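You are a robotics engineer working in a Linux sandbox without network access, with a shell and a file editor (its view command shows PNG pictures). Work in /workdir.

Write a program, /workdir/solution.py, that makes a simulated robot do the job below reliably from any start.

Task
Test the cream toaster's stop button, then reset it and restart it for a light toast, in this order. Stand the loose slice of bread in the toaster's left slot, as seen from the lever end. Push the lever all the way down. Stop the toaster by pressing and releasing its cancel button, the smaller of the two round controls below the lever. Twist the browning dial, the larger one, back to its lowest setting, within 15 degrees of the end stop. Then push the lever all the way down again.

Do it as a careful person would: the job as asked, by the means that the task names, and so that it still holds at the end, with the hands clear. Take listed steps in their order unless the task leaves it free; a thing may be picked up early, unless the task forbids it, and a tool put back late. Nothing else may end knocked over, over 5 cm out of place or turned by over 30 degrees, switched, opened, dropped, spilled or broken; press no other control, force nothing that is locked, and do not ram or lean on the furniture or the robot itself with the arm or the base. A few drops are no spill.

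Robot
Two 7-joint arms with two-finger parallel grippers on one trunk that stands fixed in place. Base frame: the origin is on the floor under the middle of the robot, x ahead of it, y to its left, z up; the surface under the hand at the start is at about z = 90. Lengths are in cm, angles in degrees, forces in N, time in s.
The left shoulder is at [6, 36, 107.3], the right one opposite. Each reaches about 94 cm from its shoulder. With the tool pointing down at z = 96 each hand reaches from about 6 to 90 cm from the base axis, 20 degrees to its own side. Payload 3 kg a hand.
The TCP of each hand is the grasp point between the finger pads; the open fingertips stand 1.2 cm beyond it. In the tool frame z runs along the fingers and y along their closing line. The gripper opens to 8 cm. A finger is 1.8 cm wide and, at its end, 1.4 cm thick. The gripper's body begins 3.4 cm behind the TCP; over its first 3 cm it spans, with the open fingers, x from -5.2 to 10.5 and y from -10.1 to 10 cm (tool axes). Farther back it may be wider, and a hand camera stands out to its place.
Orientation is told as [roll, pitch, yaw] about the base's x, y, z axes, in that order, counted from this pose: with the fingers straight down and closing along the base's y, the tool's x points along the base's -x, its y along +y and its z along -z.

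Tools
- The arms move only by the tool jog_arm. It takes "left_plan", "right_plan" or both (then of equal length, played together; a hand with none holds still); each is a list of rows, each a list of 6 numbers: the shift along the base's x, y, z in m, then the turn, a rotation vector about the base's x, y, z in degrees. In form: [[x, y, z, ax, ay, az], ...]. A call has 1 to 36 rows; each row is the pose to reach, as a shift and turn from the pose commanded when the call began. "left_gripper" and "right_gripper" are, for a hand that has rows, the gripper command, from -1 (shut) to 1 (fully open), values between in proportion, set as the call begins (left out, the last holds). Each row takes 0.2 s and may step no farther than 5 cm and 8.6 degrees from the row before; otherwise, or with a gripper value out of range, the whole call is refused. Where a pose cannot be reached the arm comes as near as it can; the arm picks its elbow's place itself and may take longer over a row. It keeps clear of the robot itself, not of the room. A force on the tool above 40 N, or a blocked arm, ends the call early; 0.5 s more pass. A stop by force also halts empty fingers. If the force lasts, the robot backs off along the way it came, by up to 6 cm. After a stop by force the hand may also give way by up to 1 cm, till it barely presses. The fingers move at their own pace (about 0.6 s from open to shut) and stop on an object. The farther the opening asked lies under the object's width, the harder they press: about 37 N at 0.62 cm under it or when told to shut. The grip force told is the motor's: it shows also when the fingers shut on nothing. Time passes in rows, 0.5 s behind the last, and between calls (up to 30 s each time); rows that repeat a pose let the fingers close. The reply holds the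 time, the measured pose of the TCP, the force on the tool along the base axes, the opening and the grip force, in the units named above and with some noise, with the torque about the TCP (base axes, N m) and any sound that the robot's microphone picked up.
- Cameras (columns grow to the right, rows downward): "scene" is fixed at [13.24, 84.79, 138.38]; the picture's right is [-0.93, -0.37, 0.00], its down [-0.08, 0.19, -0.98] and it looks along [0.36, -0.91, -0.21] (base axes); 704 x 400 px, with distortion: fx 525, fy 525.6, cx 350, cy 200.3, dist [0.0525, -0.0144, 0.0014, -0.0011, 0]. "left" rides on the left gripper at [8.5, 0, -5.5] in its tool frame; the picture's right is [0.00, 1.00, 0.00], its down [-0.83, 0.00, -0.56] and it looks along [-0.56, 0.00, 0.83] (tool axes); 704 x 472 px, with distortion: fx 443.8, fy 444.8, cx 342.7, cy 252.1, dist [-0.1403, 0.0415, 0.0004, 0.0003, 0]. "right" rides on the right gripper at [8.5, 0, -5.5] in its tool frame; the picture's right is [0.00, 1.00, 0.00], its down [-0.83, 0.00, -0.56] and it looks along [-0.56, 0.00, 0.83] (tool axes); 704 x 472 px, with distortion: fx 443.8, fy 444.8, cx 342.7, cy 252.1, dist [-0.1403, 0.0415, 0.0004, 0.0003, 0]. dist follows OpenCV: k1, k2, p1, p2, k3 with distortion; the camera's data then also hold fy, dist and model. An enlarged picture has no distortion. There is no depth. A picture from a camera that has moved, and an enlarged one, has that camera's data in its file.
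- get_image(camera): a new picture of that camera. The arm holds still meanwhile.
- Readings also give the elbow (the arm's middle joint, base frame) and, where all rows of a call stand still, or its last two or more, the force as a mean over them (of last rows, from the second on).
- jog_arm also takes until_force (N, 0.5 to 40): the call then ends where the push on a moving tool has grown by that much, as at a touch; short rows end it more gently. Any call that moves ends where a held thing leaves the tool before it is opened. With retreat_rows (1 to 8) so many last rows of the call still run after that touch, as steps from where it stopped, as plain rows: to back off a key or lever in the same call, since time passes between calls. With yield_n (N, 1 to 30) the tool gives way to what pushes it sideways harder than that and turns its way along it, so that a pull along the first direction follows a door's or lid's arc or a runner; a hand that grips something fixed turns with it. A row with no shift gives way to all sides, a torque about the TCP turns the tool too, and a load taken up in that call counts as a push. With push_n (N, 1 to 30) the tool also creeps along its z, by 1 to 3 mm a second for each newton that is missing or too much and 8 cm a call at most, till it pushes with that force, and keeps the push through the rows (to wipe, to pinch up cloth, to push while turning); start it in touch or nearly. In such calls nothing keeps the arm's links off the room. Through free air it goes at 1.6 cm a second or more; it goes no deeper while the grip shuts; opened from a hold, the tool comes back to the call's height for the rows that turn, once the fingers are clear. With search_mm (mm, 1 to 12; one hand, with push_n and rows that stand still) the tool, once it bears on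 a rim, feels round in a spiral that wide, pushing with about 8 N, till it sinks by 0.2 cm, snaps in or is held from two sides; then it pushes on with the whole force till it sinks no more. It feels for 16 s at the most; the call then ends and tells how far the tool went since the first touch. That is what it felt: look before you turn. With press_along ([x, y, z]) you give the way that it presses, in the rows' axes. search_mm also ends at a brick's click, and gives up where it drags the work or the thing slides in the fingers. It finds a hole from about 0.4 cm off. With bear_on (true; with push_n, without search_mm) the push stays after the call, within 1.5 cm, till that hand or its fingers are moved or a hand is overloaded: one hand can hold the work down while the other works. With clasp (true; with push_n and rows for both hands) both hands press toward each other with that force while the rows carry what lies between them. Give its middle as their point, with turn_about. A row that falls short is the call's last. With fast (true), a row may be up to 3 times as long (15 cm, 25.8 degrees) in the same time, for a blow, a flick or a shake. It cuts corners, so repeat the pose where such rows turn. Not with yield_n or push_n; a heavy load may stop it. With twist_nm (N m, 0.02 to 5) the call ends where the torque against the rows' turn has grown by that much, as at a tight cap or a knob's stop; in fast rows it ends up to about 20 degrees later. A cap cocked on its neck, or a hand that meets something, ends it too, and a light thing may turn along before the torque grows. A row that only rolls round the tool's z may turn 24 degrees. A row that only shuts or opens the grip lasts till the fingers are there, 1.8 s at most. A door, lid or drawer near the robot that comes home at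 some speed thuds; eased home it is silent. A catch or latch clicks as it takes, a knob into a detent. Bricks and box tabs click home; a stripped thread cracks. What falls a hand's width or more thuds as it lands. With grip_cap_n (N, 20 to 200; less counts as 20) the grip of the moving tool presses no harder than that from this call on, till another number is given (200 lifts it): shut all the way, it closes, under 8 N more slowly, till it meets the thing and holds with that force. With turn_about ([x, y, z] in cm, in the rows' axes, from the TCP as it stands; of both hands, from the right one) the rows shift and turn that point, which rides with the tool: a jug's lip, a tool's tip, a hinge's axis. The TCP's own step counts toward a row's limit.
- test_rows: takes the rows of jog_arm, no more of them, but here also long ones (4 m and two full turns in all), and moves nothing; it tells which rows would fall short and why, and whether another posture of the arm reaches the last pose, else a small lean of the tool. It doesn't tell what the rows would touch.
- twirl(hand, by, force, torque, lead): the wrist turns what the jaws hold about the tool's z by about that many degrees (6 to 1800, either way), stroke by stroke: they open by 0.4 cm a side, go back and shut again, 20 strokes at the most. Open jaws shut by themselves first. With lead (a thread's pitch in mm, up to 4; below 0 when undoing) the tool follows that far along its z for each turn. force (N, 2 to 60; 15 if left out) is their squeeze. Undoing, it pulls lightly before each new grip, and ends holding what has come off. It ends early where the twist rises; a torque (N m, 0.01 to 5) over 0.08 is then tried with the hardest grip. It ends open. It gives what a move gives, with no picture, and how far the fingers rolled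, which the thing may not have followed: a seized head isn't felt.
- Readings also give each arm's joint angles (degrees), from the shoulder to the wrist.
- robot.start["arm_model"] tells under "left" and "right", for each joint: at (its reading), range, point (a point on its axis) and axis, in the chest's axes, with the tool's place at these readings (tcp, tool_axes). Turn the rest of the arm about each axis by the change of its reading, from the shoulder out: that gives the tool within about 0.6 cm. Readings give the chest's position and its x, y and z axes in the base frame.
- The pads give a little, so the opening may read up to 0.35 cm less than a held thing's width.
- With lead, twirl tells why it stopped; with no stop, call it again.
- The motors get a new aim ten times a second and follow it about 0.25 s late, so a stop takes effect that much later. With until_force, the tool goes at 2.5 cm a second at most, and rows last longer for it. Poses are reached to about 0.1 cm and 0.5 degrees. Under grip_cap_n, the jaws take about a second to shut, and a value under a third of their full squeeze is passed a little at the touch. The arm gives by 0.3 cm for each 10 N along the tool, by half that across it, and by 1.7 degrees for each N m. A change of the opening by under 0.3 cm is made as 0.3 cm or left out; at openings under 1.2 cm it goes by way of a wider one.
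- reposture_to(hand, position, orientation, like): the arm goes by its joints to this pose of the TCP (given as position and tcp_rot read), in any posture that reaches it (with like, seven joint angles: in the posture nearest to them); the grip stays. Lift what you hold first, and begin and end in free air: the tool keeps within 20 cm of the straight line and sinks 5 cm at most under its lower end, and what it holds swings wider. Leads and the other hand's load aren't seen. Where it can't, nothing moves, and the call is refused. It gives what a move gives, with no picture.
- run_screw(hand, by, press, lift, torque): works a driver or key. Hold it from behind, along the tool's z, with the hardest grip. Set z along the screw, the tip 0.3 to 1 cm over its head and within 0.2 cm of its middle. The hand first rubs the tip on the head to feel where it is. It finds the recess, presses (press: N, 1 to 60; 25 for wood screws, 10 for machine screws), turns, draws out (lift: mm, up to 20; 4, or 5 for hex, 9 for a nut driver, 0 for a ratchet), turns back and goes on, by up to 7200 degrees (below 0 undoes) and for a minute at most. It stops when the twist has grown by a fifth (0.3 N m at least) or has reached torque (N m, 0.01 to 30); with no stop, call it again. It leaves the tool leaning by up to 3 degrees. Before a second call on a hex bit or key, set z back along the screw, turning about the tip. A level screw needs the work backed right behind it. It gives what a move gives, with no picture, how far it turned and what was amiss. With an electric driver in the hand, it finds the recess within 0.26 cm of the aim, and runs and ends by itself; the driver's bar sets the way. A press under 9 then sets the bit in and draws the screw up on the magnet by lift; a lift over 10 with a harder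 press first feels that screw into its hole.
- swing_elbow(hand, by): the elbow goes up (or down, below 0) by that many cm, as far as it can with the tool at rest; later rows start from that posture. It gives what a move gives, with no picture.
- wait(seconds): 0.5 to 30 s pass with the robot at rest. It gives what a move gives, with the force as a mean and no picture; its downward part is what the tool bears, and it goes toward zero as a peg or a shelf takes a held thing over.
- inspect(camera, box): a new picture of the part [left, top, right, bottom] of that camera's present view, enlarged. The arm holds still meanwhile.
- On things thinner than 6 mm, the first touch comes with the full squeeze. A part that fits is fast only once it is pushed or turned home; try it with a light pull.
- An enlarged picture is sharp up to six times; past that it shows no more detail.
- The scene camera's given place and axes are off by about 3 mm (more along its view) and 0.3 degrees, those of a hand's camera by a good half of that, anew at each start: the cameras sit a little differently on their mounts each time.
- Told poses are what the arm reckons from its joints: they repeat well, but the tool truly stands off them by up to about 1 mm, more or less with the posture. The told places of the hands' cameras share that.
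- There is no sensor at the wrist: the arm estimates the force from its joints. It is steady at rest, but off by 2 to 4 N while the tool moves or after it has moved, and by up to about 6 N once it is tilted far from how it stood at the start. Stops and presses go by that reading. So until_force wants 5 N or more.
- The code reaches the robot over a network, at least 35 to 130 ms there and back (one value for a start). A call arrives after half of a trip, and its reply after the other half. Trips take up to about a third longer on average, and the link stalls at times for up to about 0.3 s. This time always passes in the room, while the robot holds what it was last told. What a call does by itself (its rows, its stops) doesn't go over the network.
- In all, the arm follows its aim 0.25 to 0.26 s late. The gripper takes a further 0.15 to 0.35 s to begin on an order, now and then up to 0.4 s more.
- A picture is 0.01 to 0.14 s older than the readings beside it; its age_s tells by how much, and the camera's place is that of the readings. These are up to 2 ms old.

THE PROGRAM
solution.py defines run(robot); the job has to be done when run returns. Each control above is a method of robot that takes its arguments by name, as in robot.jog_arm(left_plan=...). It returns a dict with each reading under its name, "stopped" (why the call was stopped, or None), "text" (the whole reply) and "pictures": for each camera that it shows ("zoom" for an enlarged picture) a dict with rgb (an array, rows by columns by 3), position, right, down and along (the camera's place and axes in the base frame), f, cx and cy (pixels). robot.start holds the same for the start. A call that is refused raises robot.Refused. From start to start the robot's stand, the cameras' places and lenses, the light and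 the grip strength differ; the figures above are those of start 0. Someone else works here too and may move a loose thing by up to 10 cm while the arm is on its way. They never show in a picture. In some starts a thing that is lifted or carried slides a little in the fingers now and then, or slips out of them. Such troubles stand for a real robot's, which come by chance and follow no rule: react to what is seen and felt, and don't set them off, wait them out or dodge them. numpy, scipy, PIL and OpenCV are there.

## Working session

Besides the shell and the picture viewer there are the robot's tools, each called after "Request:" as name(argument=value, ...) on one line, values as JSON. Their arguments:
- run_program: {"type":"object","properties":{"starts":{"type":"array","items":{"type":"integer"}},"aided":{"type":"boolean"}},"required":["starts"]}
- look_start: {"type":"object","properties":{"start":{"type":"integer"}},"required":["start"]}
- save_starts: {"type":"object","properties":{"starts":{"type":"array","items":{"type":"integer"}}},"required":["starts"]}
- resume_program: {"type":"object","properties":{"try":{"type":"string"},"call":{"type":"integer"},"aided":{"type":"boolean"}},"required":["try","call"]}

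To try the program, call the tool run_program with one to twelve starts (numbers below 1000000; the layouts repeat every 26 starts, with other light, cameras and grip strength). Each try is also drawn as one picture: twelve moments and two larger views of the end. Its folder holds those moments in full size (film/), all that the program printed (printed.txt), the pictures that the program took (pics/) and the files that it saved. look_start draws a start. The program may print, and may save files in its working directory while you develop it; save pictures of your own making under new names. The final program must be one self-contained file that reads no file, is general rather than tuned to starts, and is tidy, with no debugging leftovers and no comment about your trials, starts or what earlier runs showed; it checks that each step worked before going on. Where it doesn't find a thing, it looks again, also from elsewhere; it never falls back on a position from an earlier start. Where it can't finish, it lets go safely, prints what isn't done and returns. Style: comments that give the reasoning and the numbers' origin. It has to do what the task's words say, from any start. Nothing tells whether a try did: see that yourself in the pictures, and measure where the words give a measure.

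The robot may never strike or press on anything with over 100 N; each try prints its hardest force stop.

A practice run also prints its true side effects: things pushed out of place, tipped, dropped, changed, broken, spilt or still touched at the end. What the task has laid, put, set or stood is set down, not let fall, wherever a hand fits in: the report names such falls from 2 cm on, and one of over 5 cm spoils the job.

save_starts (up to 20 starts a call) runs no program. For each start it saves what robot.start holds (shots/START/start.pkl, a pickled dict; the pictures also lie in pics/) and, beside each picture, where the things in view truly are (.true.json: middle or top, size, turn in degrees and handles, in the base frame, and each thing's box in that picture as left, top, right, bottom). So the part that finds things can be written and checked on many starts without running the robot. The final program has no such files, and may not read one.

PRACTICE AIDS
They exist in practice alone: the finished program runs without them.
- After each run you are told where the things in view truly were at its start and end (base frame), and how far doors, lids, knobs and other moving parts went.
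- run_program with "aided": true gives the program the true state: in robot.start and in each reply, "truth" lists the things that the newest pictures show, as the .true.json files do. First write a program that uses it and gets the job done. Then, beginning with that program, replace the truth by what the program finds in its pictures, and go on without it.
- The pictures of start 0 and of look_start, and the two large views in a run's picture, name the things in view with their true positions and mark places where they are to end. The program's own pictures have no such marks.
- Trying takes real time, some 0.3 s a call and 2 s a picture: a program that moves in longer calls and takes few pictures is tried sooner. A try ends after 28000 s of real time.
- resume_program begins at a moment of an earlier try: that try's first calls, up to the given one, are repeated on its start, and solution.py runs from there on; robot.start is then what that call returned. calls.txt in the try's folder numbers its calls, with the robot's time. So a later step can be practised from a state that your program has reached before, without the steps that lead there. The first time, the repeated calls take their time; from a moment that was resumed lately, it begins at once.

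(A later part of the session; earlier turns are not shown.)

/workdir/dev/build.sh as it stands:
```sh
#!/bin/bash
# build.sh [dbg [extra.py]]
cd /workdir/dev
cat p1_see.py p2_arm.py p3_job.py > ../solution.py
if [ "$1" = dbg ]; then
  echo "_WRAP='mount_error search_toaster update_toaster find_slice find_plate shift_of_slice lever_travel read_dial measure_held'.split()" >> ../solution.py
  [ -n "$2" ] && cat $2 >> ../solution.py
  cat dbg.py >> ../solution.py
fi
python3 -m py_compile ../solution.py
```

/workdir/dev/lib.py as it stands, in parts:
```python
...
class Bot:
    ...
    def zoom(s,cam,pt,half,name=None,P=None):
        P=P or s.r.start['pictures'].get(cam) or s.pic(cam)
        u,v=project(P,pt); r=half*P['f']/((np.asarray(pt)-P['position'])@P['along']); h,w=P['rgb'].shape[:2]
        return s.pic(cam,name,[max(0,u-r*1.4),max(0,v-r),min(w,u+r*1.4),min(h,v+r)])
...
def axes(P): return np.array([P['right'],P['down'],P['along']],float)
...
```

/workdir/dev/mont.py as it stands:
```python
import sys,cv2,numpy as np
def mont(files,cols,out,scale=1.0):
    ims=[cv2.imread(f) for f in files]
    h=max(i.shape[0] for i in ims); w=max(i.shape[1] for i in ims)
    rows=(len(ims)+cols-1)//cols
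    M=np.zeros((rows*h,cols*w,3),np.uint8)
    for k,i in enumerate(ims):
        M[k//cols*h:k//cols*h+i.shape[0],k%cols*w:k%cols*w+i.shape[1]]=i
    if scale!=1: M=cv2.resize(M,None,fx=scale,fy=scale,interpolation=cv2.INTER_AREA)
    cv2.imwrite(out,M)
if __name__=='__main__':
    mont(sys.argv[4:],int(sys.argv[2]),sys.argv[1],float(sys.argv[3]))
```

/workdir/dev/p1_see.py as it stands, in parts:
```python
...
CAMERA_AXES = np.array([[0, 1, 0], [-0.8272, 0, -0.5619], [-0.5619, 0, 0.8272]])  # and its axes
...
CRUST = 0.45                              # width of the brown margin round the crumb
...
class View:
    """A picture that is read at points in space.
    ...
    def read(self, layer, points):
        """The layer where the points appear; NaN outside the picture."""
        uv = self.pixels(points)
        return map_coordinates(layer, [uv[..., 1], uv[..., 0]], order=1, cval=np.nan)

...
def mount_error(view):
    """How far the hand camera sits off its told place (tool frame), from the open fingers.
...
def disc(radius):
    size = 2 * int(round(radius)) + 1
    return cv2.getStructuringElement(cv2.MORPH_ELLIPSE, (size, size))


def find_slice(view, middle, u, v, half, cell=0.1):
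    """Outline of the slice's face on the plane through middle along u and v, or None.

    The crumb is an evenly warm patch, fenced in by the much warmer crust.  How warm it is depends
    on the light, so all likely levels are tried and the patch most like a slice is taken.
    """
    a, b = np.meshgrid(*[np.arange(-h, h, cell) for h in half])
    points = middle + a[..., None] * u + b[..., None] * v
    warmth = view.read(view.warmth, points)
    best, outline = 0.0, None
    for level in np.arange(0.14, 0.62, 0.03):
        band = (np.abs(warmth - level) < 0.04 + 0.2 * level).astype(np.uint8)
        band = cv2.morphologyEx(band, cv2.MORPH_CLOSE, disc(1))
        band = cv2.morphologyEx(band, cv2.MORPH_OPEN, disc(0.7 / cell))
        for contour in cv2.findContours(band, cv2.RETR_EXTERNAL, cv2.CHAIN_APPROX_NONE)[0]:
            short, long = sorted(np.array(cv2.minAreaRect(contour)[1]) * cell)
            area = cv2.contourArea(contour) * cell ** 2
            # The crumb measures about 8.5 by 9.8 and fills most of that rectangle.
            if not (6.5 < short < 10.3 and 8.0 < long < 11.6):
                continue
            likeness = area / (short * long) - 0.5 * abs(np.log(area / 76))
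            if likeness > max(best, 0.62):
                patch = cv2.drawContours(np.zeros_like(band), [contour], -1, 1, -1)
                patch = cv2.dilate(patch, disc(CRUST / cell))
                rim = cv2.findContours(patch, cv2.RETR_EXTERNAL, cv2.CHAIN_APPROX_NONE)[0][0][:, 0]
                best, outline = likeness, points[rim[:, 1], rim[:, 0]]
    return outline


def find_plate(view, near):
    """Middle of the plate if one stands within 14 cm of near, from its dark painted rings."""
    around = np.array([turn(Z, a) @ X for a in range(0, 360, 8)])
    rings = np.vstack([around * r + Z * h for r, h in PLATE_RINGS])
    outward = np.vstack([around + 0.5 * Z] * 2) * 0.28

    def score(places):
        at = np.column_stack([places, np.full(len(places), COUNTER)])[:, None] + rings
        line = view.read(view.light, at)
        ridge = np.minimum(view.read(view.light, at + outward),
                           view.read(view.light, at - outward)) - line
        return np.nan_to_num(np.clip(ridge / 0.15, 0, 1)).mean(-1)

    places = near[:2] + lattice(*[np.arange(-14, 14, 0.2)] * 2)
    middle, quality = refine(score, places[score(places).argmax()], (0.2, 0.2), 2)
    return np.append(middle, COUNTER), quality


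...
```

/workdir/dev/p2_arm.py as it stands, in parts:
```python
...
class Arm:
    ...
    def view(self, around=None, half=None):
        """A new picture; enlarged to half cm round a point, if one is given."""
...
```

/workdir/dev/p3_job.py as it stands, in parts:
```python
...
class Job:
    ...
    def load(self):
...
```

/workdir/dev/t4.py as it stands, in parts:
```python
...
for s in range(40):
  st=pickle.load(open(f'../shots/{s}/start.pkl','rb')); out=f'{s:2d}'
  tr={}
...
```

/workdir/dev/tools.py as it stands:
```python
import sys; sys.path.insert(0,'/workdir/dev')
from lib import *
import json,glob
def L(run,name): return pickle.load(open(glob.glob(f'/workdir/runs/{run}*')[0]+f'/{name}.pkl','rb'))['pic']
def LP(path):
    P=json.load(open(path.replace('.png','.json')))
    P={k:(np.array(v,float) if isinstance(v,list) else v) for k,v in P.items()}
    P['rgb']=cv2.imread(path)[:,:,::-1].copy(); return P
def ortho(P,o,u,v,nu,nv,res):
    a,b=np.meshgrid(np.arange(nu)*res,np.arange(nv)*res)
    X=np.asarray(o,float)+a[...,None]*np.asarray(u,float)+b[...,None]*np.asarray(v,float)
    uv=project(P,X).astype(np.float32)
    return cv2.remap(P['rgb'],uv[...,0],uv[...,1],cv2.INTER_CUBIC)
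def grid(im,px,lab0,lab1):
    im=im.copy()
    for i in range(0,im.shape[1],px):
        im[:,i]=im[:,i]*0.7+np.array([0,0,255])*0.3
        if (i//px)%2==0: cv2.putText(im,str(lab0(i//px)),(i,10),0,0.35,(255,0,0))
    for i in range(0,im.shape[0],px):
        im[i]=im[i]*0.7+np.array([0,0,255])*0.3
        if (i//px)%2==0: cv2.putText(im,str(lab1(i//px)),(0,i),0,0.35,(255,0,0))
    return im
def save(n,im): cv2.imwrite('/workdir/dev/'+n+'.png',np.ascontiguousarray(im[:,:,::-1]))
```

Request:
run_program(starts=[0,2,3,4], aided=true)

```text
start 0: the program ran to its end; ended at 60 s after 35 calls; force stops 0; side effects: toaster lever was not taken as far as it goes; picture: runs/014_start0/film.png
truly, at the start (base frame, cm): slice of bread middle [52.9, -40.1, 91.7]; toaster lever middle [78.1, -15.0, 102.6], slid to -0.0 (shut 0.0, open 7.6); toaster cancel button middle [67.5, -12.0, 93.8], slid to -0.0 (shut 0.0, open 0.2); toaster browning dial middle [67.1, -18.0, 93.8], turned to 100.0 degrees (shut 0.0, open 250.0); kernel cup middle [51.4, 10.2, 93.0], turned -120.0 degrees; pie plate middle [53.0, -40.0, 91.2], turned -90.0 degrees; popper hood middle [84.6, 35.0, 117.5], turned to -0.0 degrees (shut 0.0, open 105.0); popcorn bowl middle [63.0, 35.0, 95.0], turned -90.0 degrees
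truly, at the end (base frame, cm): slice of bread middle [79.4, -11.5, 107.0]; toaster lever middle [78.1, -15.0, 102.6], slid to -0.0 (shut 0.0, open 7.6); toaster cancel button middle [67.5, -12.0, 93.8], slid to -0.0 (shut 0.0, open 0.2); toaster browning dial middle [67.1, -18.0, 93.8], turned to 100.0 degrees (shut 0.0, open 250.0); pie plate middle [53.0, -40.0, 91.2], turned -90.0 degrees; bag of bread middle [82.7, -55.2, 96.3], turned -80.0 degrees; juice glass middle [30.0, -74.0, 94.8], turned -90.0 degrees; kernel cup middle [51.4, 10.2, 93.0], turned -120.0 degrees; popper hood middle [84.6, 35.0, 117.5], turned to -0.0 degrees (shut 0.0, open 105.0); toaster middle [81.2, -15.0, 99.5], turned -90.0 degrees; flour canister middle [88.0, -82.0, 100.0], turned -110.0 degrees
truly, parts that move: toaster lever slides from 0 (shut) to 76 (open) mm: -0 at the start, -0 to -0 on the way, -0 at the end; toaster cancel button slides from 0 (shut) to 2 (open) mm: -0 at the start, -0 to -0 on the way, -0 at the end; toaster browning dial turns from 0 (shut) to 250 (open) degrees: 100 at the start, 100 to 100 on the way, 100 at the end; popper hood turns from 0 (shut) to 105 (open) degrees: -0 at the start, -0 to -0 on the way, -0 at the end; pan cupboard drawer slides from 0 (shut) to 374 (open) mm: 0 at the start, 0 to 0 on the way, 0 at the end
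Stopped: the slice was not found.  Not done: stand the slice in the left slot; push the lever down; press cancel; turn the dial to its lowest; push the lever down again

start 2: the program ran to its end; ended at 138 s after 79 calls; force stops 0; side effects: none; picture: runs/014_start2/film.png
truly, at the start (base frame, cm): slice of bread middle [57.9, -35.1, 91.7]; toaster lever middle [83.1, -10.0, 102.6], slid to -0.0 (shut 0.0, open 7.6); toaster cancel button middle [72.5, -7.0, 93.8], slid to -0.0 (shut 0.0, open 0.2); toaster browning dial middle [72.2, -13.0, 93.8], turned to 100.0 degrees (shut 0.0, open 250.0); pie plate middle [58.0, -35.0, 91.2], turned -90.0 degrees; kernel cup middle [56.4, 15.2, 93.0], turned -120.0 degrees; popper hood middle [89.6, 40.0, 117.5], turned to -0.0 degrees (shut 0.0, open 105.0)
truly, at the end (base frame, cm): slice of bread middle [84.0, -6.9, 99.3]; toaster lever middle [83.1, -10.0, 95.1], slid to 7.54 (shut 0.0, open 7.6); toaster cancel button middle [72.6, -7.0, 93.8], slid to -0.0 (shut 0.0, open 0.2); toaster browning dial middle [72.2, -13.0, 93.8], turned to 0.0 degrees (shut 0.0, open 250.0); toaster middle [86.2, -10.0, 99.5], turned -90.0 degrees; pie plate middle [58.0, -35.0, 91.2], turned -90.0 degrees; kernel cup middle [56.4, 15.2, 93.0], turned -120.0 degrees; popper hood middle [89.6, 40.0, 117.5], turned to -0.0 degrees (shut 0.0, open 105.0)
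truly, parts that move: toaster lever slides from 0 (shut) to 76 (open) mm: -0 at the start, -0 to 75.5 on the way, 75.4 at the end; toaster cancel button slides from 0 (shut) to 2 (open) mm: -0 at the start, -0 to 1.4 on the way, -0 at the end; toaster browning dial turns from 0 (shut) to 250 (open) degrees: 100 at the start, 0 to 100 on the way, 0 at the end; popper hood turns from 0 (shut) to 105 (open) degrees: -0 at the start, -0 to -0 on the way, -0 at the end; popper switch slides from 0 (shut) to 2 (open) mm: -0 at the start, -0 to -0 on the way, -0 at the end
Done.

start 3: the program ran to its end; ended at 132 s after 71 calls; force stops 0; side effects: none; picture: runs/014_start3/film.png
truly, at the start (base frame, cm): slice of bread middle [52.9, -40.1, 91.7]; toaster lever middle [78.1, -15.0, 102.6], slid to -0.0 (shut 0.0, open 7.6); toaster cancel button middle [67.5, -12.0, 93.8], slid to -0.0 (shut 0.0, open 0.2); toaster browning dial middle [67.1, -18.0, 93.8], turned to 100.0 degrees (shut 0.0, open 250.0); pie plate middle [53.0, -40.0, 91.2], turned -90.0 degrees; kernel cup middle [51.4, 10.2, 93.0], turned -120.0 degrees
truly, at the end (base frame, cm): slice of bread middle [79.5, -11.9, 99.3]; toaster lever middle [78.1, -15.0, 95.1], slid to 7.54 (shut 0.0, open 7.6); toaster cancel button middle [67.5, -12.0, 93.8], slid to -0.0 (shut 0.0, open 0.2); toaster browning dial middle [67.1, -18.0, 93.8], turned to 0.0 degrees (shut 0.0, open 250.0); toaster middle [81.2, -15.0, 99.5], turned -90.0 degrees; pie plate middle [53.0, -40.0, 91.2], turned -90.0 degrees; kernel cup middle [51.4, 10.2, 93.0], turned -120.0 degrees; popper hood middle [84.6, 35.0, 117.5], turned to -0.0 degrees (shut 0.0, open 105.0); pan cupboard drawer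 middle [59.4, -20.2, 74.7], slid to 0.0 (shut 0.0, open 37.4)
truly, parts that move: toaster lever slides from 0 (shut) to 76 (open) mm: -0 at the start, -0 to 75.5 on the way, 75.4 at the end; toaster cancel button slides from 0 (shut) to 2 (open) mm: -0 at the start, -0 to 1.3 on the way, -0 at the end; toaster browning dial turns from 0 (shut) to 250 (open) degrees: 100 at the start, -0 to 100 on the way, 0 at the end; popper hood turns from 0 (shut) to 105 (open) degrees: -0 at the start, -0 to -0 on the way, -0 at the end; pan cupboard drawer slides from 0 (shut) to 374 (open) mm: 0 at the start, 0 to 0 on the way, 0 at the end
Done.

start 4: the program ran to its end; ended at 61 s after 35 calls; force stops 0; side effects: toaster lever was not taken as far as it goes; picture: runs/014_start4/film.png
truly, at the start (base frame, cm): slice of bread middle [57.9, -30.0, 91.7]; toaster lever middle [83.1, -5.0, 102.6], slid to -0.0 (shut 0.0, open 7.6); toaster cancel button middle [72.5, -2.0, 93.8], slid to -0.0 (shut 0.0, open 0.2); toaster browning dial middle [72.2, -8.0, 93.8], turned to 100.0 degrees (shut 0.0, open 250.0); pie plate middle [58.0, -30.0, 91.2], turned -90.0 degrees; kernel cup middle [56.4, 20.2, 93.0], turned -120.0 degrees
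truly, at the end (base frame, cm): slice of bread middle [84.2, -1.6, 107.0]; toaster lever middle [83.1, -5.0, 102.6], slid to -0.0 (shut 0.0, open 7.6); toaster cancel button middle [72.5, -2.0, 93.8], slid to -0.0 (shut 0.0, open 0.2); toaster browning dial middle [72.2, -8.0, 93.8], turned to 100.0 degrees (shut 0.0, open 250.0); juice glass middle [35.0, -64.0, 94.8], turned -90.0 degrees; pie plate middle [58.0, -30.0, 91.2], turned -90.0 degrees; bag of bread middle [87.7, -45.2, 96.3], turned -80.0 degrees; kernel cup middle [56.4, 20.2, 93.0], turned -120.0 degrees; toaster middle [86.2, -5.0, 99.5], turned -90.0 degrees; flour canister middle [93.0, -72.0, 100.0], turned -110.0 degrees
truly, parts that move: toaster lever slides from 0 (shut) to 76 (open) mm: -0 at the start, -0 to -0 on the way, -0 at the end; toaster cancel button slides from 0 (shut) to 2 (open) mm: -0 at the start, -0 to -0 on the way, -0 at the end; toaster browning dial turns from 0 (shut) to 250 (open) degrees: 100 at the start, 100 to 100 on the way, 100 at the end; popper hood turns from 0 (shut) to 105 (open) degrees: -0 at the start, -0 to -0 on the way, -0 at the end; pan cupboard drawer slides from 0 (shut) to 374 (open) mm: 0 at the start, 0 to 0 on the way, 0 at the end
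Stopped: the slice was not found.  Not done: stand the slice in the left slot; push the lever down; press cancel; turn the dial to its lowest; push the lever down again
```

```bash
cd /workdir
cat > dev/lg.sh <<'E'
#!/bin/bash
# lg.sh RUN [from] [to]
sed -n "${2:-1},${3:-999}p" /workdir/runs/$1/log.txt | sed -E 's/<(load|take_slice|_run_code|push_lever|survey)//g; s/ +/ /g; s/\[ /[/g; s/ \]/]/g; s/, /,/g; s/stopped in row/STOP/' | cut -c1-${4:-175}
E
chmod +x dev/lg.sh; dev/lg.sh 014_start0 17 60; echo; dev/lg.sh 014_start4 17 50
```

```text
t=15.1 push_slice r p=[52.93 -40.07 92.5] e=0.08 r=[-0.3,0.2,90.2] F=[-1.1,0.4,0.0] g=0.0/28.8 q=[10,0,-15,143,0,37,-95] 
t=16.4 push_slice r p=[52.99 -39.41 94.47] e=0.08 r=[-0.3,0.2,90.2] F=[-0.8,-1.4,-0.2] g=0.0/28.5 q=[10,-2,-14,142,-1,40,-94] 
t=20.0 look_down r p=[54.06 -45.82 109.82] e=0.05 r=[0.2,11.9,-0.2] F=[-0.4,0.0,1.4] g=7.99/0.1 q=[0,-4,-11,117,-3,79,-9] 
 PIC 4 get_image right ([52.5,-45.6,92.6],[[57.0,-50.6,93.4],[57.4,-41.0,91.5],[47.3,-41.1,92.2],[47.3,-50.0,93.4]],94.3)
 find_slice outline[[46.8 -50.8 92.5]..[58.6 -40.8 92.5]]
 find_plate ([52.94 -39.98 90.],0.70)
 find_slice outline[[46.82 -50.67 93.46]..[58.02 -40.87 93.46]]
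t=22.9 scoop_slice r p=[52.31 -51.29 102.9] e=0.04 r=[42.1,-0.1,-40.8] F=[-1.2,0.1,-0.9] g=5.58/0.1 q=[-5,-10,-24,140,51,51,-22] 
 PIC 5 get_image right ([52.5,-45.6,92.6],[[57.0,-50.6,93.4],[57.4,-41.0,91.5],[47.3,-41.1,92.2],[47.3,-50.0,93.4]],94.3)
 shift_of_slice 0.50
t=27.1 scoop_slice r p=[52.29 -51.23 94.01] e=0.09 r=[42.0,-0.1,-40.2] F=[-0.6,-2.1,0.6] g=5.58/0.2 q=[-4,2,-24,141,64,48,-37] 
t=29.5 scoop_slice r p=[52.58 -47.73 95.65] e=0.10 r=[41.9,-0.1,-40.2] F=[-1.1,-1.4,-1.5] g=5.58/0.2 q=[-2,-2,-22,144,63,44,-33] 
t=31.0 scoop_slice r p=[52.41 -47.92 95.39] e=0.05 r=[41.9,-0.1,-40.7] F=[0.1,-0.6,-0.8] g=2.97/0.1 q=[-2,-2,-22,144,64,44,-33] 
t=33.1 grip<scoop_slice r p=[52.41 -47.93 95.38] e=0.01 r=[42.2,0.3,-40.7] F=[0.2,-0.9,-0.8] g=0.82/1.4 q=[-2,-2,-22,144,64,45,-33] 
t=37.8 scoop_slice r p=[52.8 -43.92 107.38] e=0.03 r=[-0.1,-35.0,-5.6] F=[-2.3,-1.4,-2.6] g=0.79/1.5 q=[-13,-24,5,157,15,13,-16] 
t=39.3 load r p=[52.84 -43.97 118.07] e=0.09 r=[0.0,-34.9,-5.7] F=[-1.7,-1.5,-4.0] g=0.79/1.5 q=[-16,-32,6,147,11,31,-12] 
t=42.9 measure_held r p=[62.58 -15.75 121.92] e=0.11 r=[0.0,-47.3,44.9] F=[-2.1,-1.8,-0.6] g=0.79/1.2 q=[22,-12,-4,125,41,29,-56] 
 PIC 6 inspect left ([63.7,-14.8,117.8],[[67.8,-10.6,115.7],[67.0,-10.0,116.5],[59.3,-19.0,120.5],[60.3,-19.7,120.6]],123.6)
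 find_slice outline[[59.04 -18.29 112.52]..[67.26 -10.1 123.22]]
t=46.0 measure_held r p=[62.75 -15.78 122.03] e=0.10 r=[-0.1,-46.8,-0.2] F=[-1.5,-0.5,-1.9] g=0.79/1.1 q=[-15,-15,33,127,-20,22,36] 
 PIC 7 inspect left ([64.1,-15.8,117.8],[[69.9,-15.9,116.5],[69.8,-14.7,116.5],[58.1,-15.7,120.7],[58.2,-16.8,120.8]],123.6)
 find_slice outline[[57.85 -15.12 112.53]..[69.95 -15.05 122.93]]
 measure_held ([0.05 1. -0.01],0.59)
 PIC 8 inspect left ([64.1,-15.8,117.8],[[69.9,-15.8,116.6],[69.8,-14.7,116.5],[58.1,-15.7,120.7],[58.2,-16.8,120.8]],123.7)
 find_slice outline[[57.83 -15.49 112.51]..[69.93 -14.86 123.21]]
t=48.6 insert_slice r p=[77.99 -11.77 119.8] e=0.02 r=[-0.2,-47.1,-2.3] F=[-2.5,-1.1,-2.9] g=0.79/1.7 q=[-12,20,37,92,-52,35,55] 
 PIC 9 get_image left ([79.3,-11.9,115.6],[[85.2,-12.1,114.4],[85.1,-11.0,114.4],[73.3,-11.5,118.5],[73.4,-12.6,118.6]],121.5)
 update_toaster True
 PIC 10 inspect left ([79.3,-11.9,115.6],[[85.2,-12.0,114.4],[85.1,-10.9,114.4],[73.3,-11.5,118.5],[73.4,-12.6,118.6]],121.5)
 find_slice None
t=52.4 look_down r p=[53.83 -45.5 109.86] e=0.07 r=[0.1,12.0,-0.3] F=[-0.1,0.6,0.7] g=7.99/0.1 q=[-39,-5,28,118,0,79,-11] heard: thud
 PIC 11 get_image right ([79.4,-11.5,107.0],[[85.3,-12.1,105.8],[85.1,-10.8,107.3],[73.5,-10.6,110.0],[74.1,-12.8,103.1]],112.7)
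 find_slice None
t=53.9 look_down r p=[56.13 -34.97 109.69] e=0.13 r=[-0.2,12.2,0.0] F=[-1.3,-2.6,-1.1] g=7.99/0.1 q=[-33,-2,33,114,1,79,0] 
 PIC 12 get_image right ([79.4,-11.5,107.0],[[85.3,-12.1,105.8],[85.1,-10.8,107.3],[73.5,-10.6,110.0],[74.1,-12.8,103.1]],112.7)
 find_slice None
t=56.2 look_down r p=[56.22 -9.98 109.91] e=0.11 r=[-0.2,11.7,0.0] F=[-0.2,-1.3,0.5] g=7.99/0.0 q=[-21,13,51,102,-4,80,31] 
 PIC 13 get_image right ([79.4,-11.5,107.0],[[85.3,-12.1,105.8],[85.1,-10.8,107.3],[73.5,-10.6,110.0],[74.1,-12.8,103.1]],112.7)
 find_slice None
t=60.3 look_down r p=[56.19 -54.88 109.87] e=0.14 r=[0.1,11.8,0.2] F=[-0.2,1.1,0.4] g=7.99/0.0 q=[-43,4,25,108,-5,80,-17] 
 PIC 14 get_image right ([79.4,-11.5,107.0],[[85.3,-12.1,105.8],[85.1,-10.8,107.3],[73.5,-10.6,110.0],[74.1,-12.8,103.1]],112.7)
 find_slice None

t=15.4 push_slice r p=[58.06 -30. 92.44] e=0.07 r=[-0.1,0.0,90.2] F=[0.2,0.2,1.1] g=0.0/26.2 q=[3,8,4,132,-1,40,-83] 
t=16.6 push_slice r p=[58.13 -29.31 94.46] e=0.07 r=[-0.1,0.0,90.2] F=[0.6,-0.4,-0.6] g=0.0/26.3 q=[3,6,4,131,-1,42,-82] 
t=20.2 look_down r p=[59.25 -35.79 109.83] e=0.04 r=[-0.1,12.1,-0.2] F=[0.2,0.8,0.8] g=7.99/0.1 q=[0,4,1,108,0,81,0] 
 PIC 4 get_image right ([57.3,-35.6,92.6],[[62.4,-31.2,91.5],[52.3,-30.9,92.3],[51.9,-39.7,93.4],[61.6,-40.7,93.4]],94.3)
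 find_slice outline[[51.2 -41. 92.5]..[63.4 -30.8 92.5]]
 find_plate ([58.09 -29.97 90.],0.68)
 find_slice outline[[51.61 -40.82 93.49]..[62.81 -30.92 93.49]]
t=23.2 scoop_slice r p=[57.01 -41.23 102.92] e=0.05 r=[42.3,-0.1,-42.9] F=[2.2,-0.5,-1.1] g=5.61/0.0 q=[-4,-8,-8,141,60,40,-15] 
 PIC 5 get_image right ([57.3,-35.6,92.6],[[62.4,-31.2,91.5],[52.3,-30.9,92.3],[51.9,-39.7,93.4],[61.6,-40.7,93.4]],94.3)
 shift_of_slice 0.25
t=27.7 scoop_slice r p=[56.95 -41.19 93.93] e=0.06 r=[41.9,0.0,-42.5] F=[1.5,-1.0,0.3] g=5.61/0.2 q=[-3,3,-8,141,74,37,-32] 
t=30.1 scoop_slice r p=[57.41 -37.71 95.68] e=0.06 r=[41.9,0.0,-42.5] F=[2.5,-0.8,-1.5] g=5.61/0.5 q=[-1,0,-6,142,74,34,-27] 
t=31.2 scoop_slice r p=[57.18 -37.94 95.42] e=0.03 r=[41.9,-0.1,-43.0] F=[2.7,0.0,-0.8] g=3.0/0.3 q=[-1,0,-6,142,75,34,-28] 
t=33.6 grip<scoop_slice r p=[57.18 -37.95 95.42] e=0.01 r=[41.9,-0.1,-43.0] F=[2.6,0.1,-0.8] g=0.82/1.2 q=[-1,0,-6,142,75,34,-28] 
t=38.2 scoop_slice r p=[57.73 -34.03 107.42] e=0.05 r=[0.1,-34.8,-7.7] F=[0.3,-1.4,-1.0] g=0.82/1.2 q=[-20,-17,23,149,0,12,12] 
t=39.8 load r p=[57.68 -33.97 118.02] e=0.08 r=[0.3,-34.7,-7.8] F=[1.2,-0.9,-0.6] g=0.82/1.2 q=[-16,-25,18,140,3,30,8] 
t=43.4 measure_held r p=[67.87 -5.75 122.] e=0.06 r=[0.2,-47.2,44.3] F=[2.3,-0.7,-0.9] g=0.82/0.9 q=[11,3,14,110,32,26,-43] 
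 PIC 6 inspect left ([69.0,-5.0,117.6],[[73.2,-1.1,116.1],[72.3,-0.3,117.0],[64.6,-9.0,120.7],[65.6,-9.7,120.8]],123.3)
 find_slice outline[[64.46 -8.13 112.5]..[72.59 -0.13 123.]]
t=46.4 measure_held r p=[67.83 -5.73 121.96] e=0.04 r=[-0.7,-46.9,0.6] F=[2.3,-1.2,-0.4] g=0.82/0.9 q=[20,4,9,107,-41,33,56] 
 PIC 7 inspect left ([69.1,-5.9,117.5],[[74.9,-6.1,116.0],[74.8,-4.9,116.9],[63.3,-5.7,120.7],[63.4,-6.9,120.8]],123.2)
 find_slice outline[[63.13 -5.08 112.35]..[75.13 -4.99 122.25]]
 measure_held ([-0.02 1. -0.03],0.46)
 PIC 8 inspect left ([69.1,-5.8,117.5],[[74.9,-5.7,116.9],[74.7,-4.5,116.9],[63.3,-5.8,120.7],[63.5,-7.0,120.0]],123.2)
 find_slice outline[[63.43 -5.41 112.28]..[75.02 -5.01 121.87]]
t=49.1 insert_slice r p=[83.14 -1.99 120.09] e=0.09 r=[0.5,-47.1,-1.4] F=[2.0,-0.5,-1.2] g=0.82/1.3 q=[21,35,8,65,-38,41,47] 
 PIC 9 get_image left ([84.4,-2.1,115.6],[[90.2,-2.3,115.0],[90.1,-1.1,115.0],[78.6,-1.9,118.8],[78.7,-3.0,118.8]],121.3)
 update_toaster True
 PIC 10 inspect left ([84.4,-2.1,115.6],[[90.2,-2.2,114.9],[90.1,-1.0,114.9],[78.6,-1.9,118.8],[79.1,-3.4,112.5]],121.3)
 find_slice None
t=53.4 look_down r p=[58.66 -35.52 109.7] e=0.16 r=[-0.1,11.8,-0.1] F=[-0.2,1.0,1.0] g=7.99/0.1 q=[-8,2,8,110,0,80,1] heard: thud
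 PIC 11 get_image right ([84.2,-1.6,107.0],[[90.1,-2.5,105.0],[89.8,-0.7,109.0],[78.4,-0.5,109.9],[78.9,-3.1,103.2]],112.6)
 find_slice None
t=54.7 look_down r p=[56.23 -34.95 109.79] e=0.09 r=[0.2,12.1,0.0] F=[-0.3,0.6,0.5] g=7.99/0.0 q=[-7,-2,8,114,1,79,1] 
```

```bash
cd /workdir/dev; cat > t7.py <<'E'
from p1_see import *
import tools as T, glob
ims=[]
for r in('014_start0','014_start4','014_start2','014_start3'):
    fs=sorted(glob.glob(f'../runs/{r}/pics/*zoom.png'))
    g=View(T.LP(f'../runs/{r}/pics/000_left.png')).grey
    P=T.LP(fs[3]); v=View(P,0,g)
    a=cv2.applyColorMap(np.clip(v.warmth/.9*255,0,255).astype(np.uint8),cv2.COLORMAP_TURBO)[:,:,::-1]
    ims.append(np.vstack([cv2.resize(P['rgb'],(420,400)),cv2.resize(a,(420,400))]))
T.save('m1',np.hstack(ims))
E
python3 t7.py
```

```text
(no output)
```

View /workdir/dev/m1.png

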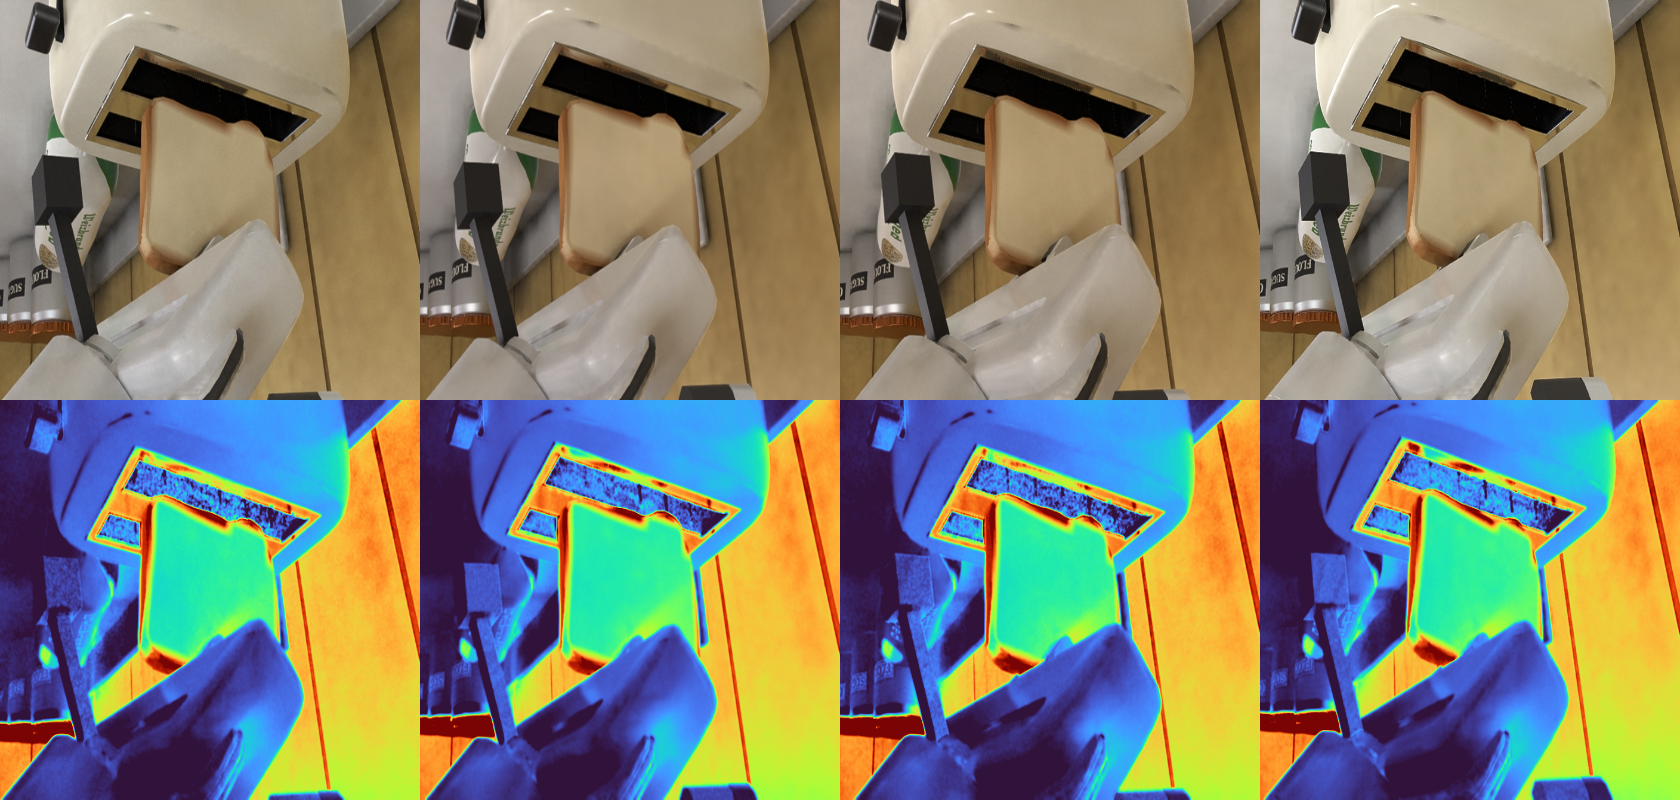

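```bash
cd /workdir/dev; python3 - <<'E'
s=open('p1_see.py').read()
old=s[s.index("def find_slice("):s.index("def find_plate(")]
new='''def find_slice(view, middle, u, v, half, cell=0.1, whole=True):
    """Outline of the slice's face on the plane through middle along u and v, or None.

    The crumb is an evenly warm patch, fenced in by the much warmer crust.  How warm it is depends
    on the light, so all likely levels are tried and the patch most like a slice is taken.  Unless
    whole, a corner of it may be hidden.
    """
    a, b = np.meshgrid(*[np.arange(-h, h, cell) for h in half])
    points = middle + a[..., None] * u + b[..., None] * v
    warmth = view.read(view.warmth, points)
    best, outline = (0.62 if whole else 0.4), None
    for level in np.arange(0.14, 0.62, 0.03):
        band = (np.abs(warmth - level) < 0.04 + 0.2 * level).astype(np.uint8)
        band = cv2.morphologyEx(band, cv2.MORPH_CLOSE, disc(1))
        band = cv2.morphologyEx(band, cv2.MORPH_OPEN, disc(0.7 / cell))
        for contour in cv2.findContours(band, cv2.RETR_EXTERNAL, cv2.CHAIN_APPROX_NONE)[0]:
            short, long = sorted(np.array(cv2.minAreaRect(contour)[1]) * cell)
            area = cv2.contourArea(contour) * cell ** 2
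            # The crumb measures about 8.7 by 9.8, with an area of 76.
            if not (6.0 < short < 10.8 and 8.0 < long < 12.6):
                continue
            likeness = area / (short * long) - 0.5 * abs(np.log(area / 76))
            if likeness > best:
                patch = cv2.drawContours(np.zeros_like(band), [contour], -1, 1, -1)
                patch = cv2.dilate(patch, disc(CRUST / cell))
                rim = cv2.findContours(patch, cv2.RETR_EXTERNAL, cv2.CHAIN_APPROX_NONE)[0][0][:, 0]
                best, outline = likeness, points[rim[:, 1], rim[:, 0]]
    return outline


'''
open('p1_see.py','w').write(s.replace(old,new))
E
cat > t8.py <<'E'
src=open('p1_see.py').read().replace("            # The crumb measures","            if area>30 and area<130: print(f'  {level:.2f} {short:.1f} {long:.1f} {area:.0f} {area / (short * long) - 0.5 * abs(np.log(area / 76)):.2f}',end=';')\n            # The crumb measures")
exec(src)
import tools as T, glob
ims=[]
for r,p in(('014_start0',[77.99,-11.77,119.8]),('014_start4',[83.14,-1.99,120.09])):
    fs=sorted(glob.glob(f'../runs/{r}/pics/*zoom.png'))
    g=View(T.LP(f'../runs/{r}/pics/000_left.png')).grey
    P=T.LP(fs[3]); v=View(P,0,g)
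    o=find_slice(v,np.array(p)+[0,.6,-3.5],X,Z,(10,10),whole=False); print(o.min(0),o.max(0))
E
python3 t8.py
```

```text
  0.14 7.8 21.6 36 -0.17;  0.26 8.3 11.1 59 0.52;  0.29 8.5 11.6 70 0.67;  0.32 8.8 12.3 75 0.68;  0.35 8.8 12.5 78 0.70;  0.38 8.9 12.6 80 0.68;  0.41 9.0 12.7 78 0.67;  0.44 7.8 9.0 50 0.51;  0.50 5.3 13.6 30 -0.04;  0.53 5.3 13.6 30 -0.05;[ 72.59 -11.17 110.3 ] [ 85.89 -11.17 119.9 ]
  0.14 8.3 19.6 35 -0.17;  0.26 8.2 11.5 59 0.50;  0.29 8.4 11.9 68 0.62;  0.32 8.5 12.7 77 0.71;  0.35 8.7 12.8 81 0.69;  0.38 8.7 12.8 83 0.70;  0.41 8.9 12.9 85 0.68;  0.44 8.9 13.1 76 0.65;  0.50 5.3 13.5 33 0.05;  0.53 5.3 13.5 33 0.05;  0.56 5.2 13.4 33 0.04;  0.59 5.1 13.4 32 0.04;[ 78.24  -1.39 110.39] [ 90.54  -1.39 120.09]
```

```bash
cd /workdir/dev; cat > t8.py <<'E'
from p1_see import *
import tools as T, glob
ims=[]
for r,ps in(('014_start0',{1:[62.75,-15.78,122.03],3:[77.99,-11.77,119.8]}),('014_start4',{1:[67.83,-5.73,121.96],3:[83.14,-1.99,120.09]})):
  for k,p in ps.items():
    fs=sorted(glob.glob(f'../runs/{r}/pics/*zoom.png'))
    v0=View(T.LP(f'../runs/{r}/pics/000_left.png')); e=mount_error(v0)
    P=T.LP(fs[k]); v=View(P); v=View(P,v.axes.T@CAMERA_AXES@e,v0.grey); P['position']=v.origin
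    m=np.array(p)+[0,.6,-3.5]; o=find_slice(v,m,X,Z,(10,10),whole=False); 
    im=T.ortho(P,m+[-10,0,10],X,-Z,400,400,.05)
    if o is not None:
      for q in o: cv2.circle(im,(int((q[0]-m[0]+10)*20),int((10-q[2]+m[2])*20)),1,(0,0,255))
    ims.append(im)
T.save('m1',np.hstack(ims))
E
python3 t8.py
```

```text
(no output)
```

View /workdir/dev/m1.png

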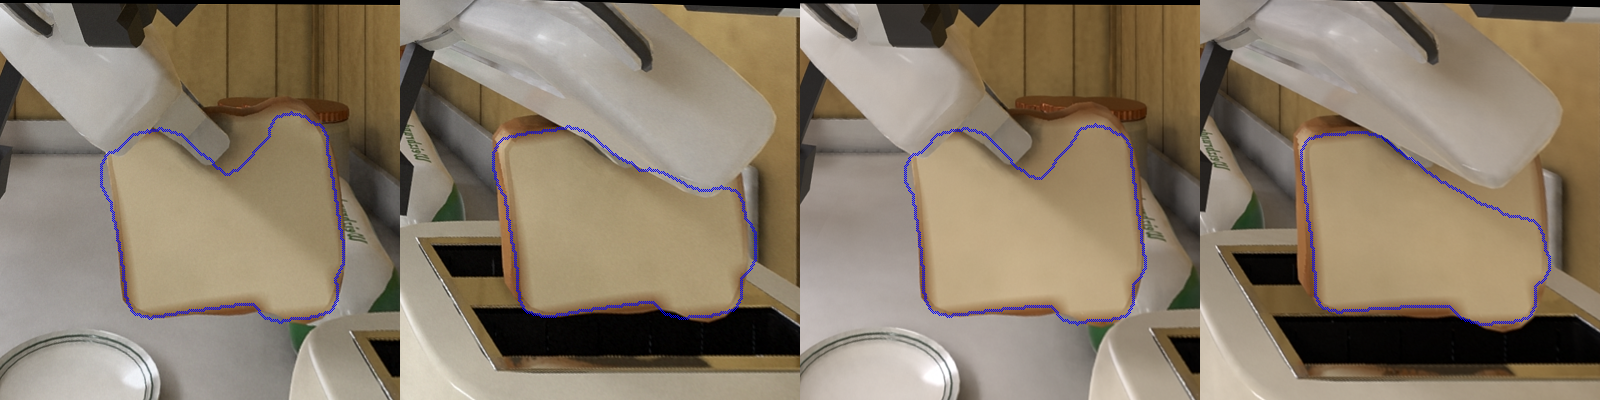

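```bash
cd /workdir/dev; python3 - <<'E'
s=open('p1_see.py').read()
old=s[s.index("def find_slice("):s.index("def find_plate(")]
new='''def find_slice(view, middle, u, v, half, cell=0.1, whole=True):
    """Outline of the slice's face on the plane through middle along u and v, or None.

    The crumb is an evenly warm patch, fenced in by the much warmer crust.  How warm it is depends
    on the light, so all likely levels are tried and the patch most like a slice is taken.  Unless
    whole, a corner of it may be hidden.
    """
    a, b = np.meshgrid(*[np.arange(-h, h, cell) for h in half])
    points = middle + a[..., None] * u + b[..., None] * v
    warmth = np.nan_to_num(view.read(view.warmth, points))
    warmest = cv2.dilate(warmth, disc(CRUST / cell))
    best, outline = (0.65 if whole else 0.35), None
    for level in np.arange(0.14, 0.62, 0.03):
        band = (np.abs(warmth - level) < 0.04 + 0.2 * level).astype(np.uint8)
        band = cv2.morphologyEx(band, cv2.MORPH_CLOSE, disc(1))
        band = cv2.morphologyEx(band, cv2.MORPH_OPEN, disc(0.7 / cell))
        for contour in cv2.findContours(band, cv2.RETR_EXTERNAL, cv2.CHAIN_APPROX_NONE)[0]:
            short, long = sorted(np.array(cv2.minAreaRect(contour)[1]) * cell)
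            if not (6.0 < short < 11.0 and 8.0 < long < 13.5):    # the crumb is 8.8 by 9.8
                continue
            area = cv2.contourArea(contour) * cell ** 2
            unfenced = (warmest[contour[:, 0, 1], contour[:, 0, 0]] < 1.2 * level + 0.09).mean()
            likeness = area / (short * long) - 0.5 * abs(np.log(area / 78)) - 0.3 * unfenced
            if likeness > best:
                patch = cv2.drawContours(np.zeros_like(band), [contour], -1, 1, -1)
                patch = cv2.dilate(patch, disc(CRUST / cell))
                rim = cv2.findContours(patch, cv2.RETR_EXTERNAL, cv2.CHAIN_APPROX_NONE)[0][0][:, 0]
                best, outline = likeness, points[rim[:, 1], rim[:, 0]]
    return outline


'''
open('p1_see.py','w').write(s.replace(old,new))
E
cat > t9.py <<'E'
src=open('p1_see.py').read().replace("    return outline\n","    return outline,best\n")
exec(src)
import tools as T, glob, pickle, json
np.set_printoptions(precision=1,suppress=True,linewidth=170)
out=[]
for s in range(40):
  st=pickle.load(open(f'../shots/{s}/start.pkl','rb'))
  for h in('right','left'):
    v=View(st['pictures'][h]); o,b=find_slice(v,np.array([60,-15,92.5]),X,Y,(35,65),0.2)
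    if o is not None or h=='right': out.append(f"{s}{h[0]} {b:.2f} {None if o is None else (o.max(0)+o.min(0))[:2]/2}")
print('; '.join(out))
for r in('013_start1','014_start0','014_start2','014_start4'):
  g=View(T.LP(f'../runs/{r}/pics/000_right.png')).grey; out=[]
  for f in sorted(glob.glob(f'../runs/{r}/pics/*right.png')):
    v=View(T.LP(f),0,g); o,b=find_slice(v,np.array([60,-15,92.5]),X,Y,(35,65),0.2)
    out.append(f"{f[-13:-10]} {b:.2f} {None if o is None else (o.max(0)+o.min(0))[:2]/2}")
  print(r,'; '.join(out))
E
python3 t9.py; python3 t8.py; python3 mont.py m2.png 4 0.6 $(ls ../runs/014_start[23]/pics/*_right.png | grep -v 000_ | sed -n '5p;6p;7p;17p;18p;19p')
```

```text
0r 0.81 [ 53.2 -40. ]; 1r 0.82 [ 58.3 -30.2]; 2r 0.82 [ 58.1 -35. ]; 3r 0.82 [ 53.2 -39.7]; 4r 0.81 [ 58.3 -30. ]; 5r 0.80 [ 58.4 -34.8]; 6r 0.87 [ 53.2 -39.7]; 7r 0.80 [ 58.3 -29.7]; 8r 0.78 [ 58.2 -34.8]; 9r 0.79 [ 53.3 -40.2]; 10r 0.79 [ 58.3 -30. ]; 11r 0.84 [ 58.1 -34.7]; 12r 0.83 [ 58.2 -29.9]; 13r 0.82 [ 58.2 -35.2]; 14r 0.78 [ 58.3 -30.2]; 15r 0.79 [ 58.3 -34.9]; 16r 0.79 [ 58.  -29.7]; 17r 0.82 [ 58.3 -34.9]; 18r 0.77 [ 58.3 -30.2]; 19r 0.79 [ 58.2 -34.8]; 20r 0.79 [ 58.4 -35. ]; 21r 0.83 [ 58.  -34.9]; 22r 0.81 [ 58.2 -34.9]; 23r 0.80 [ 58.1 -35. ]; 24r 0.81 [ 58.2 -35. ]; 25r 0.80 [ 58.2 -34.8]; 26r 0.82 [ 53.4 -39.9]; 27r 0.81 [ 58.4 -29.9]; 28r 0.80 [ 58.7 -34.9]; 29r 0.82 [ 53.3 -39.8]; 30r 0.77 [ 58.4 -30.3]; 31r 0.78 [ 58.5 -35.1]; 32r 0.79 [ 53. -40.]; 33r 0.76 [ 58.4 -29.8]; 34r 0.84 [ 57.9 -34.8]; 35r 0.71 [ 53.8 -39.9]; 36r 0.81 [ 57.8 -29.5]; 37r 0.83 [ 57.9 -34.9]; 38r 0.81 [ 58.1 -30.1]; 39r 0.83 [ 58.4 -34.9]
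013_start1 000 0.82 [ 58.3 -30.2]; 005 0.85 [ 58.3 -30.1]; 007 0.65 None; 014 0.76 [ 57.3 -36.2]; 016 0.68 [ 57.8 -36. ]; 041 0.65 None; 048 0.65 None; 055 0.65 None; 057 0.65 None; 080 0.65 None; 082 0.65 None; 089 0.65 None; 097 0.65 None; 104 0.65 None
014_start0 000 0.81 [ 53.2 -40. ]; 005 0.84 [ 53.2 -40. ]; 007 0.65 None; 014 0.79 [ 52.8 -45.7]; 016 0.74 [ 53.4 -45.7]; 037 0.65 None; 039 0.65 None; 041 0.65 None; 044 0.65 None
014_start2 000 0.82 [ 58.1 -35. ]; 005 0.85 [ 58.1 -34.9]; 007 0.65 None; 014 0.79 [ 57.4 -40.9]; 016 0.73 [ 57.9 -40.7]; 041 0.65 None; 048 0.65 None; 055 0.65 None; 057 0.65 None; 080 0.65 None; 090 0.65 None; 092 0.65 None; 099 0.65 None
014_start4 000 0.81 [ 58.3 -30. ]; 005 0.85 [ 58.  -29.9]; 007 0.65 None; 014 0.79 [ 57.4 -35.9]; 016 0.72 [ 58.  -35.7]; 037 0.65 None; 039 0.65 None; 041 0.65 None; 044 0.65 None
```

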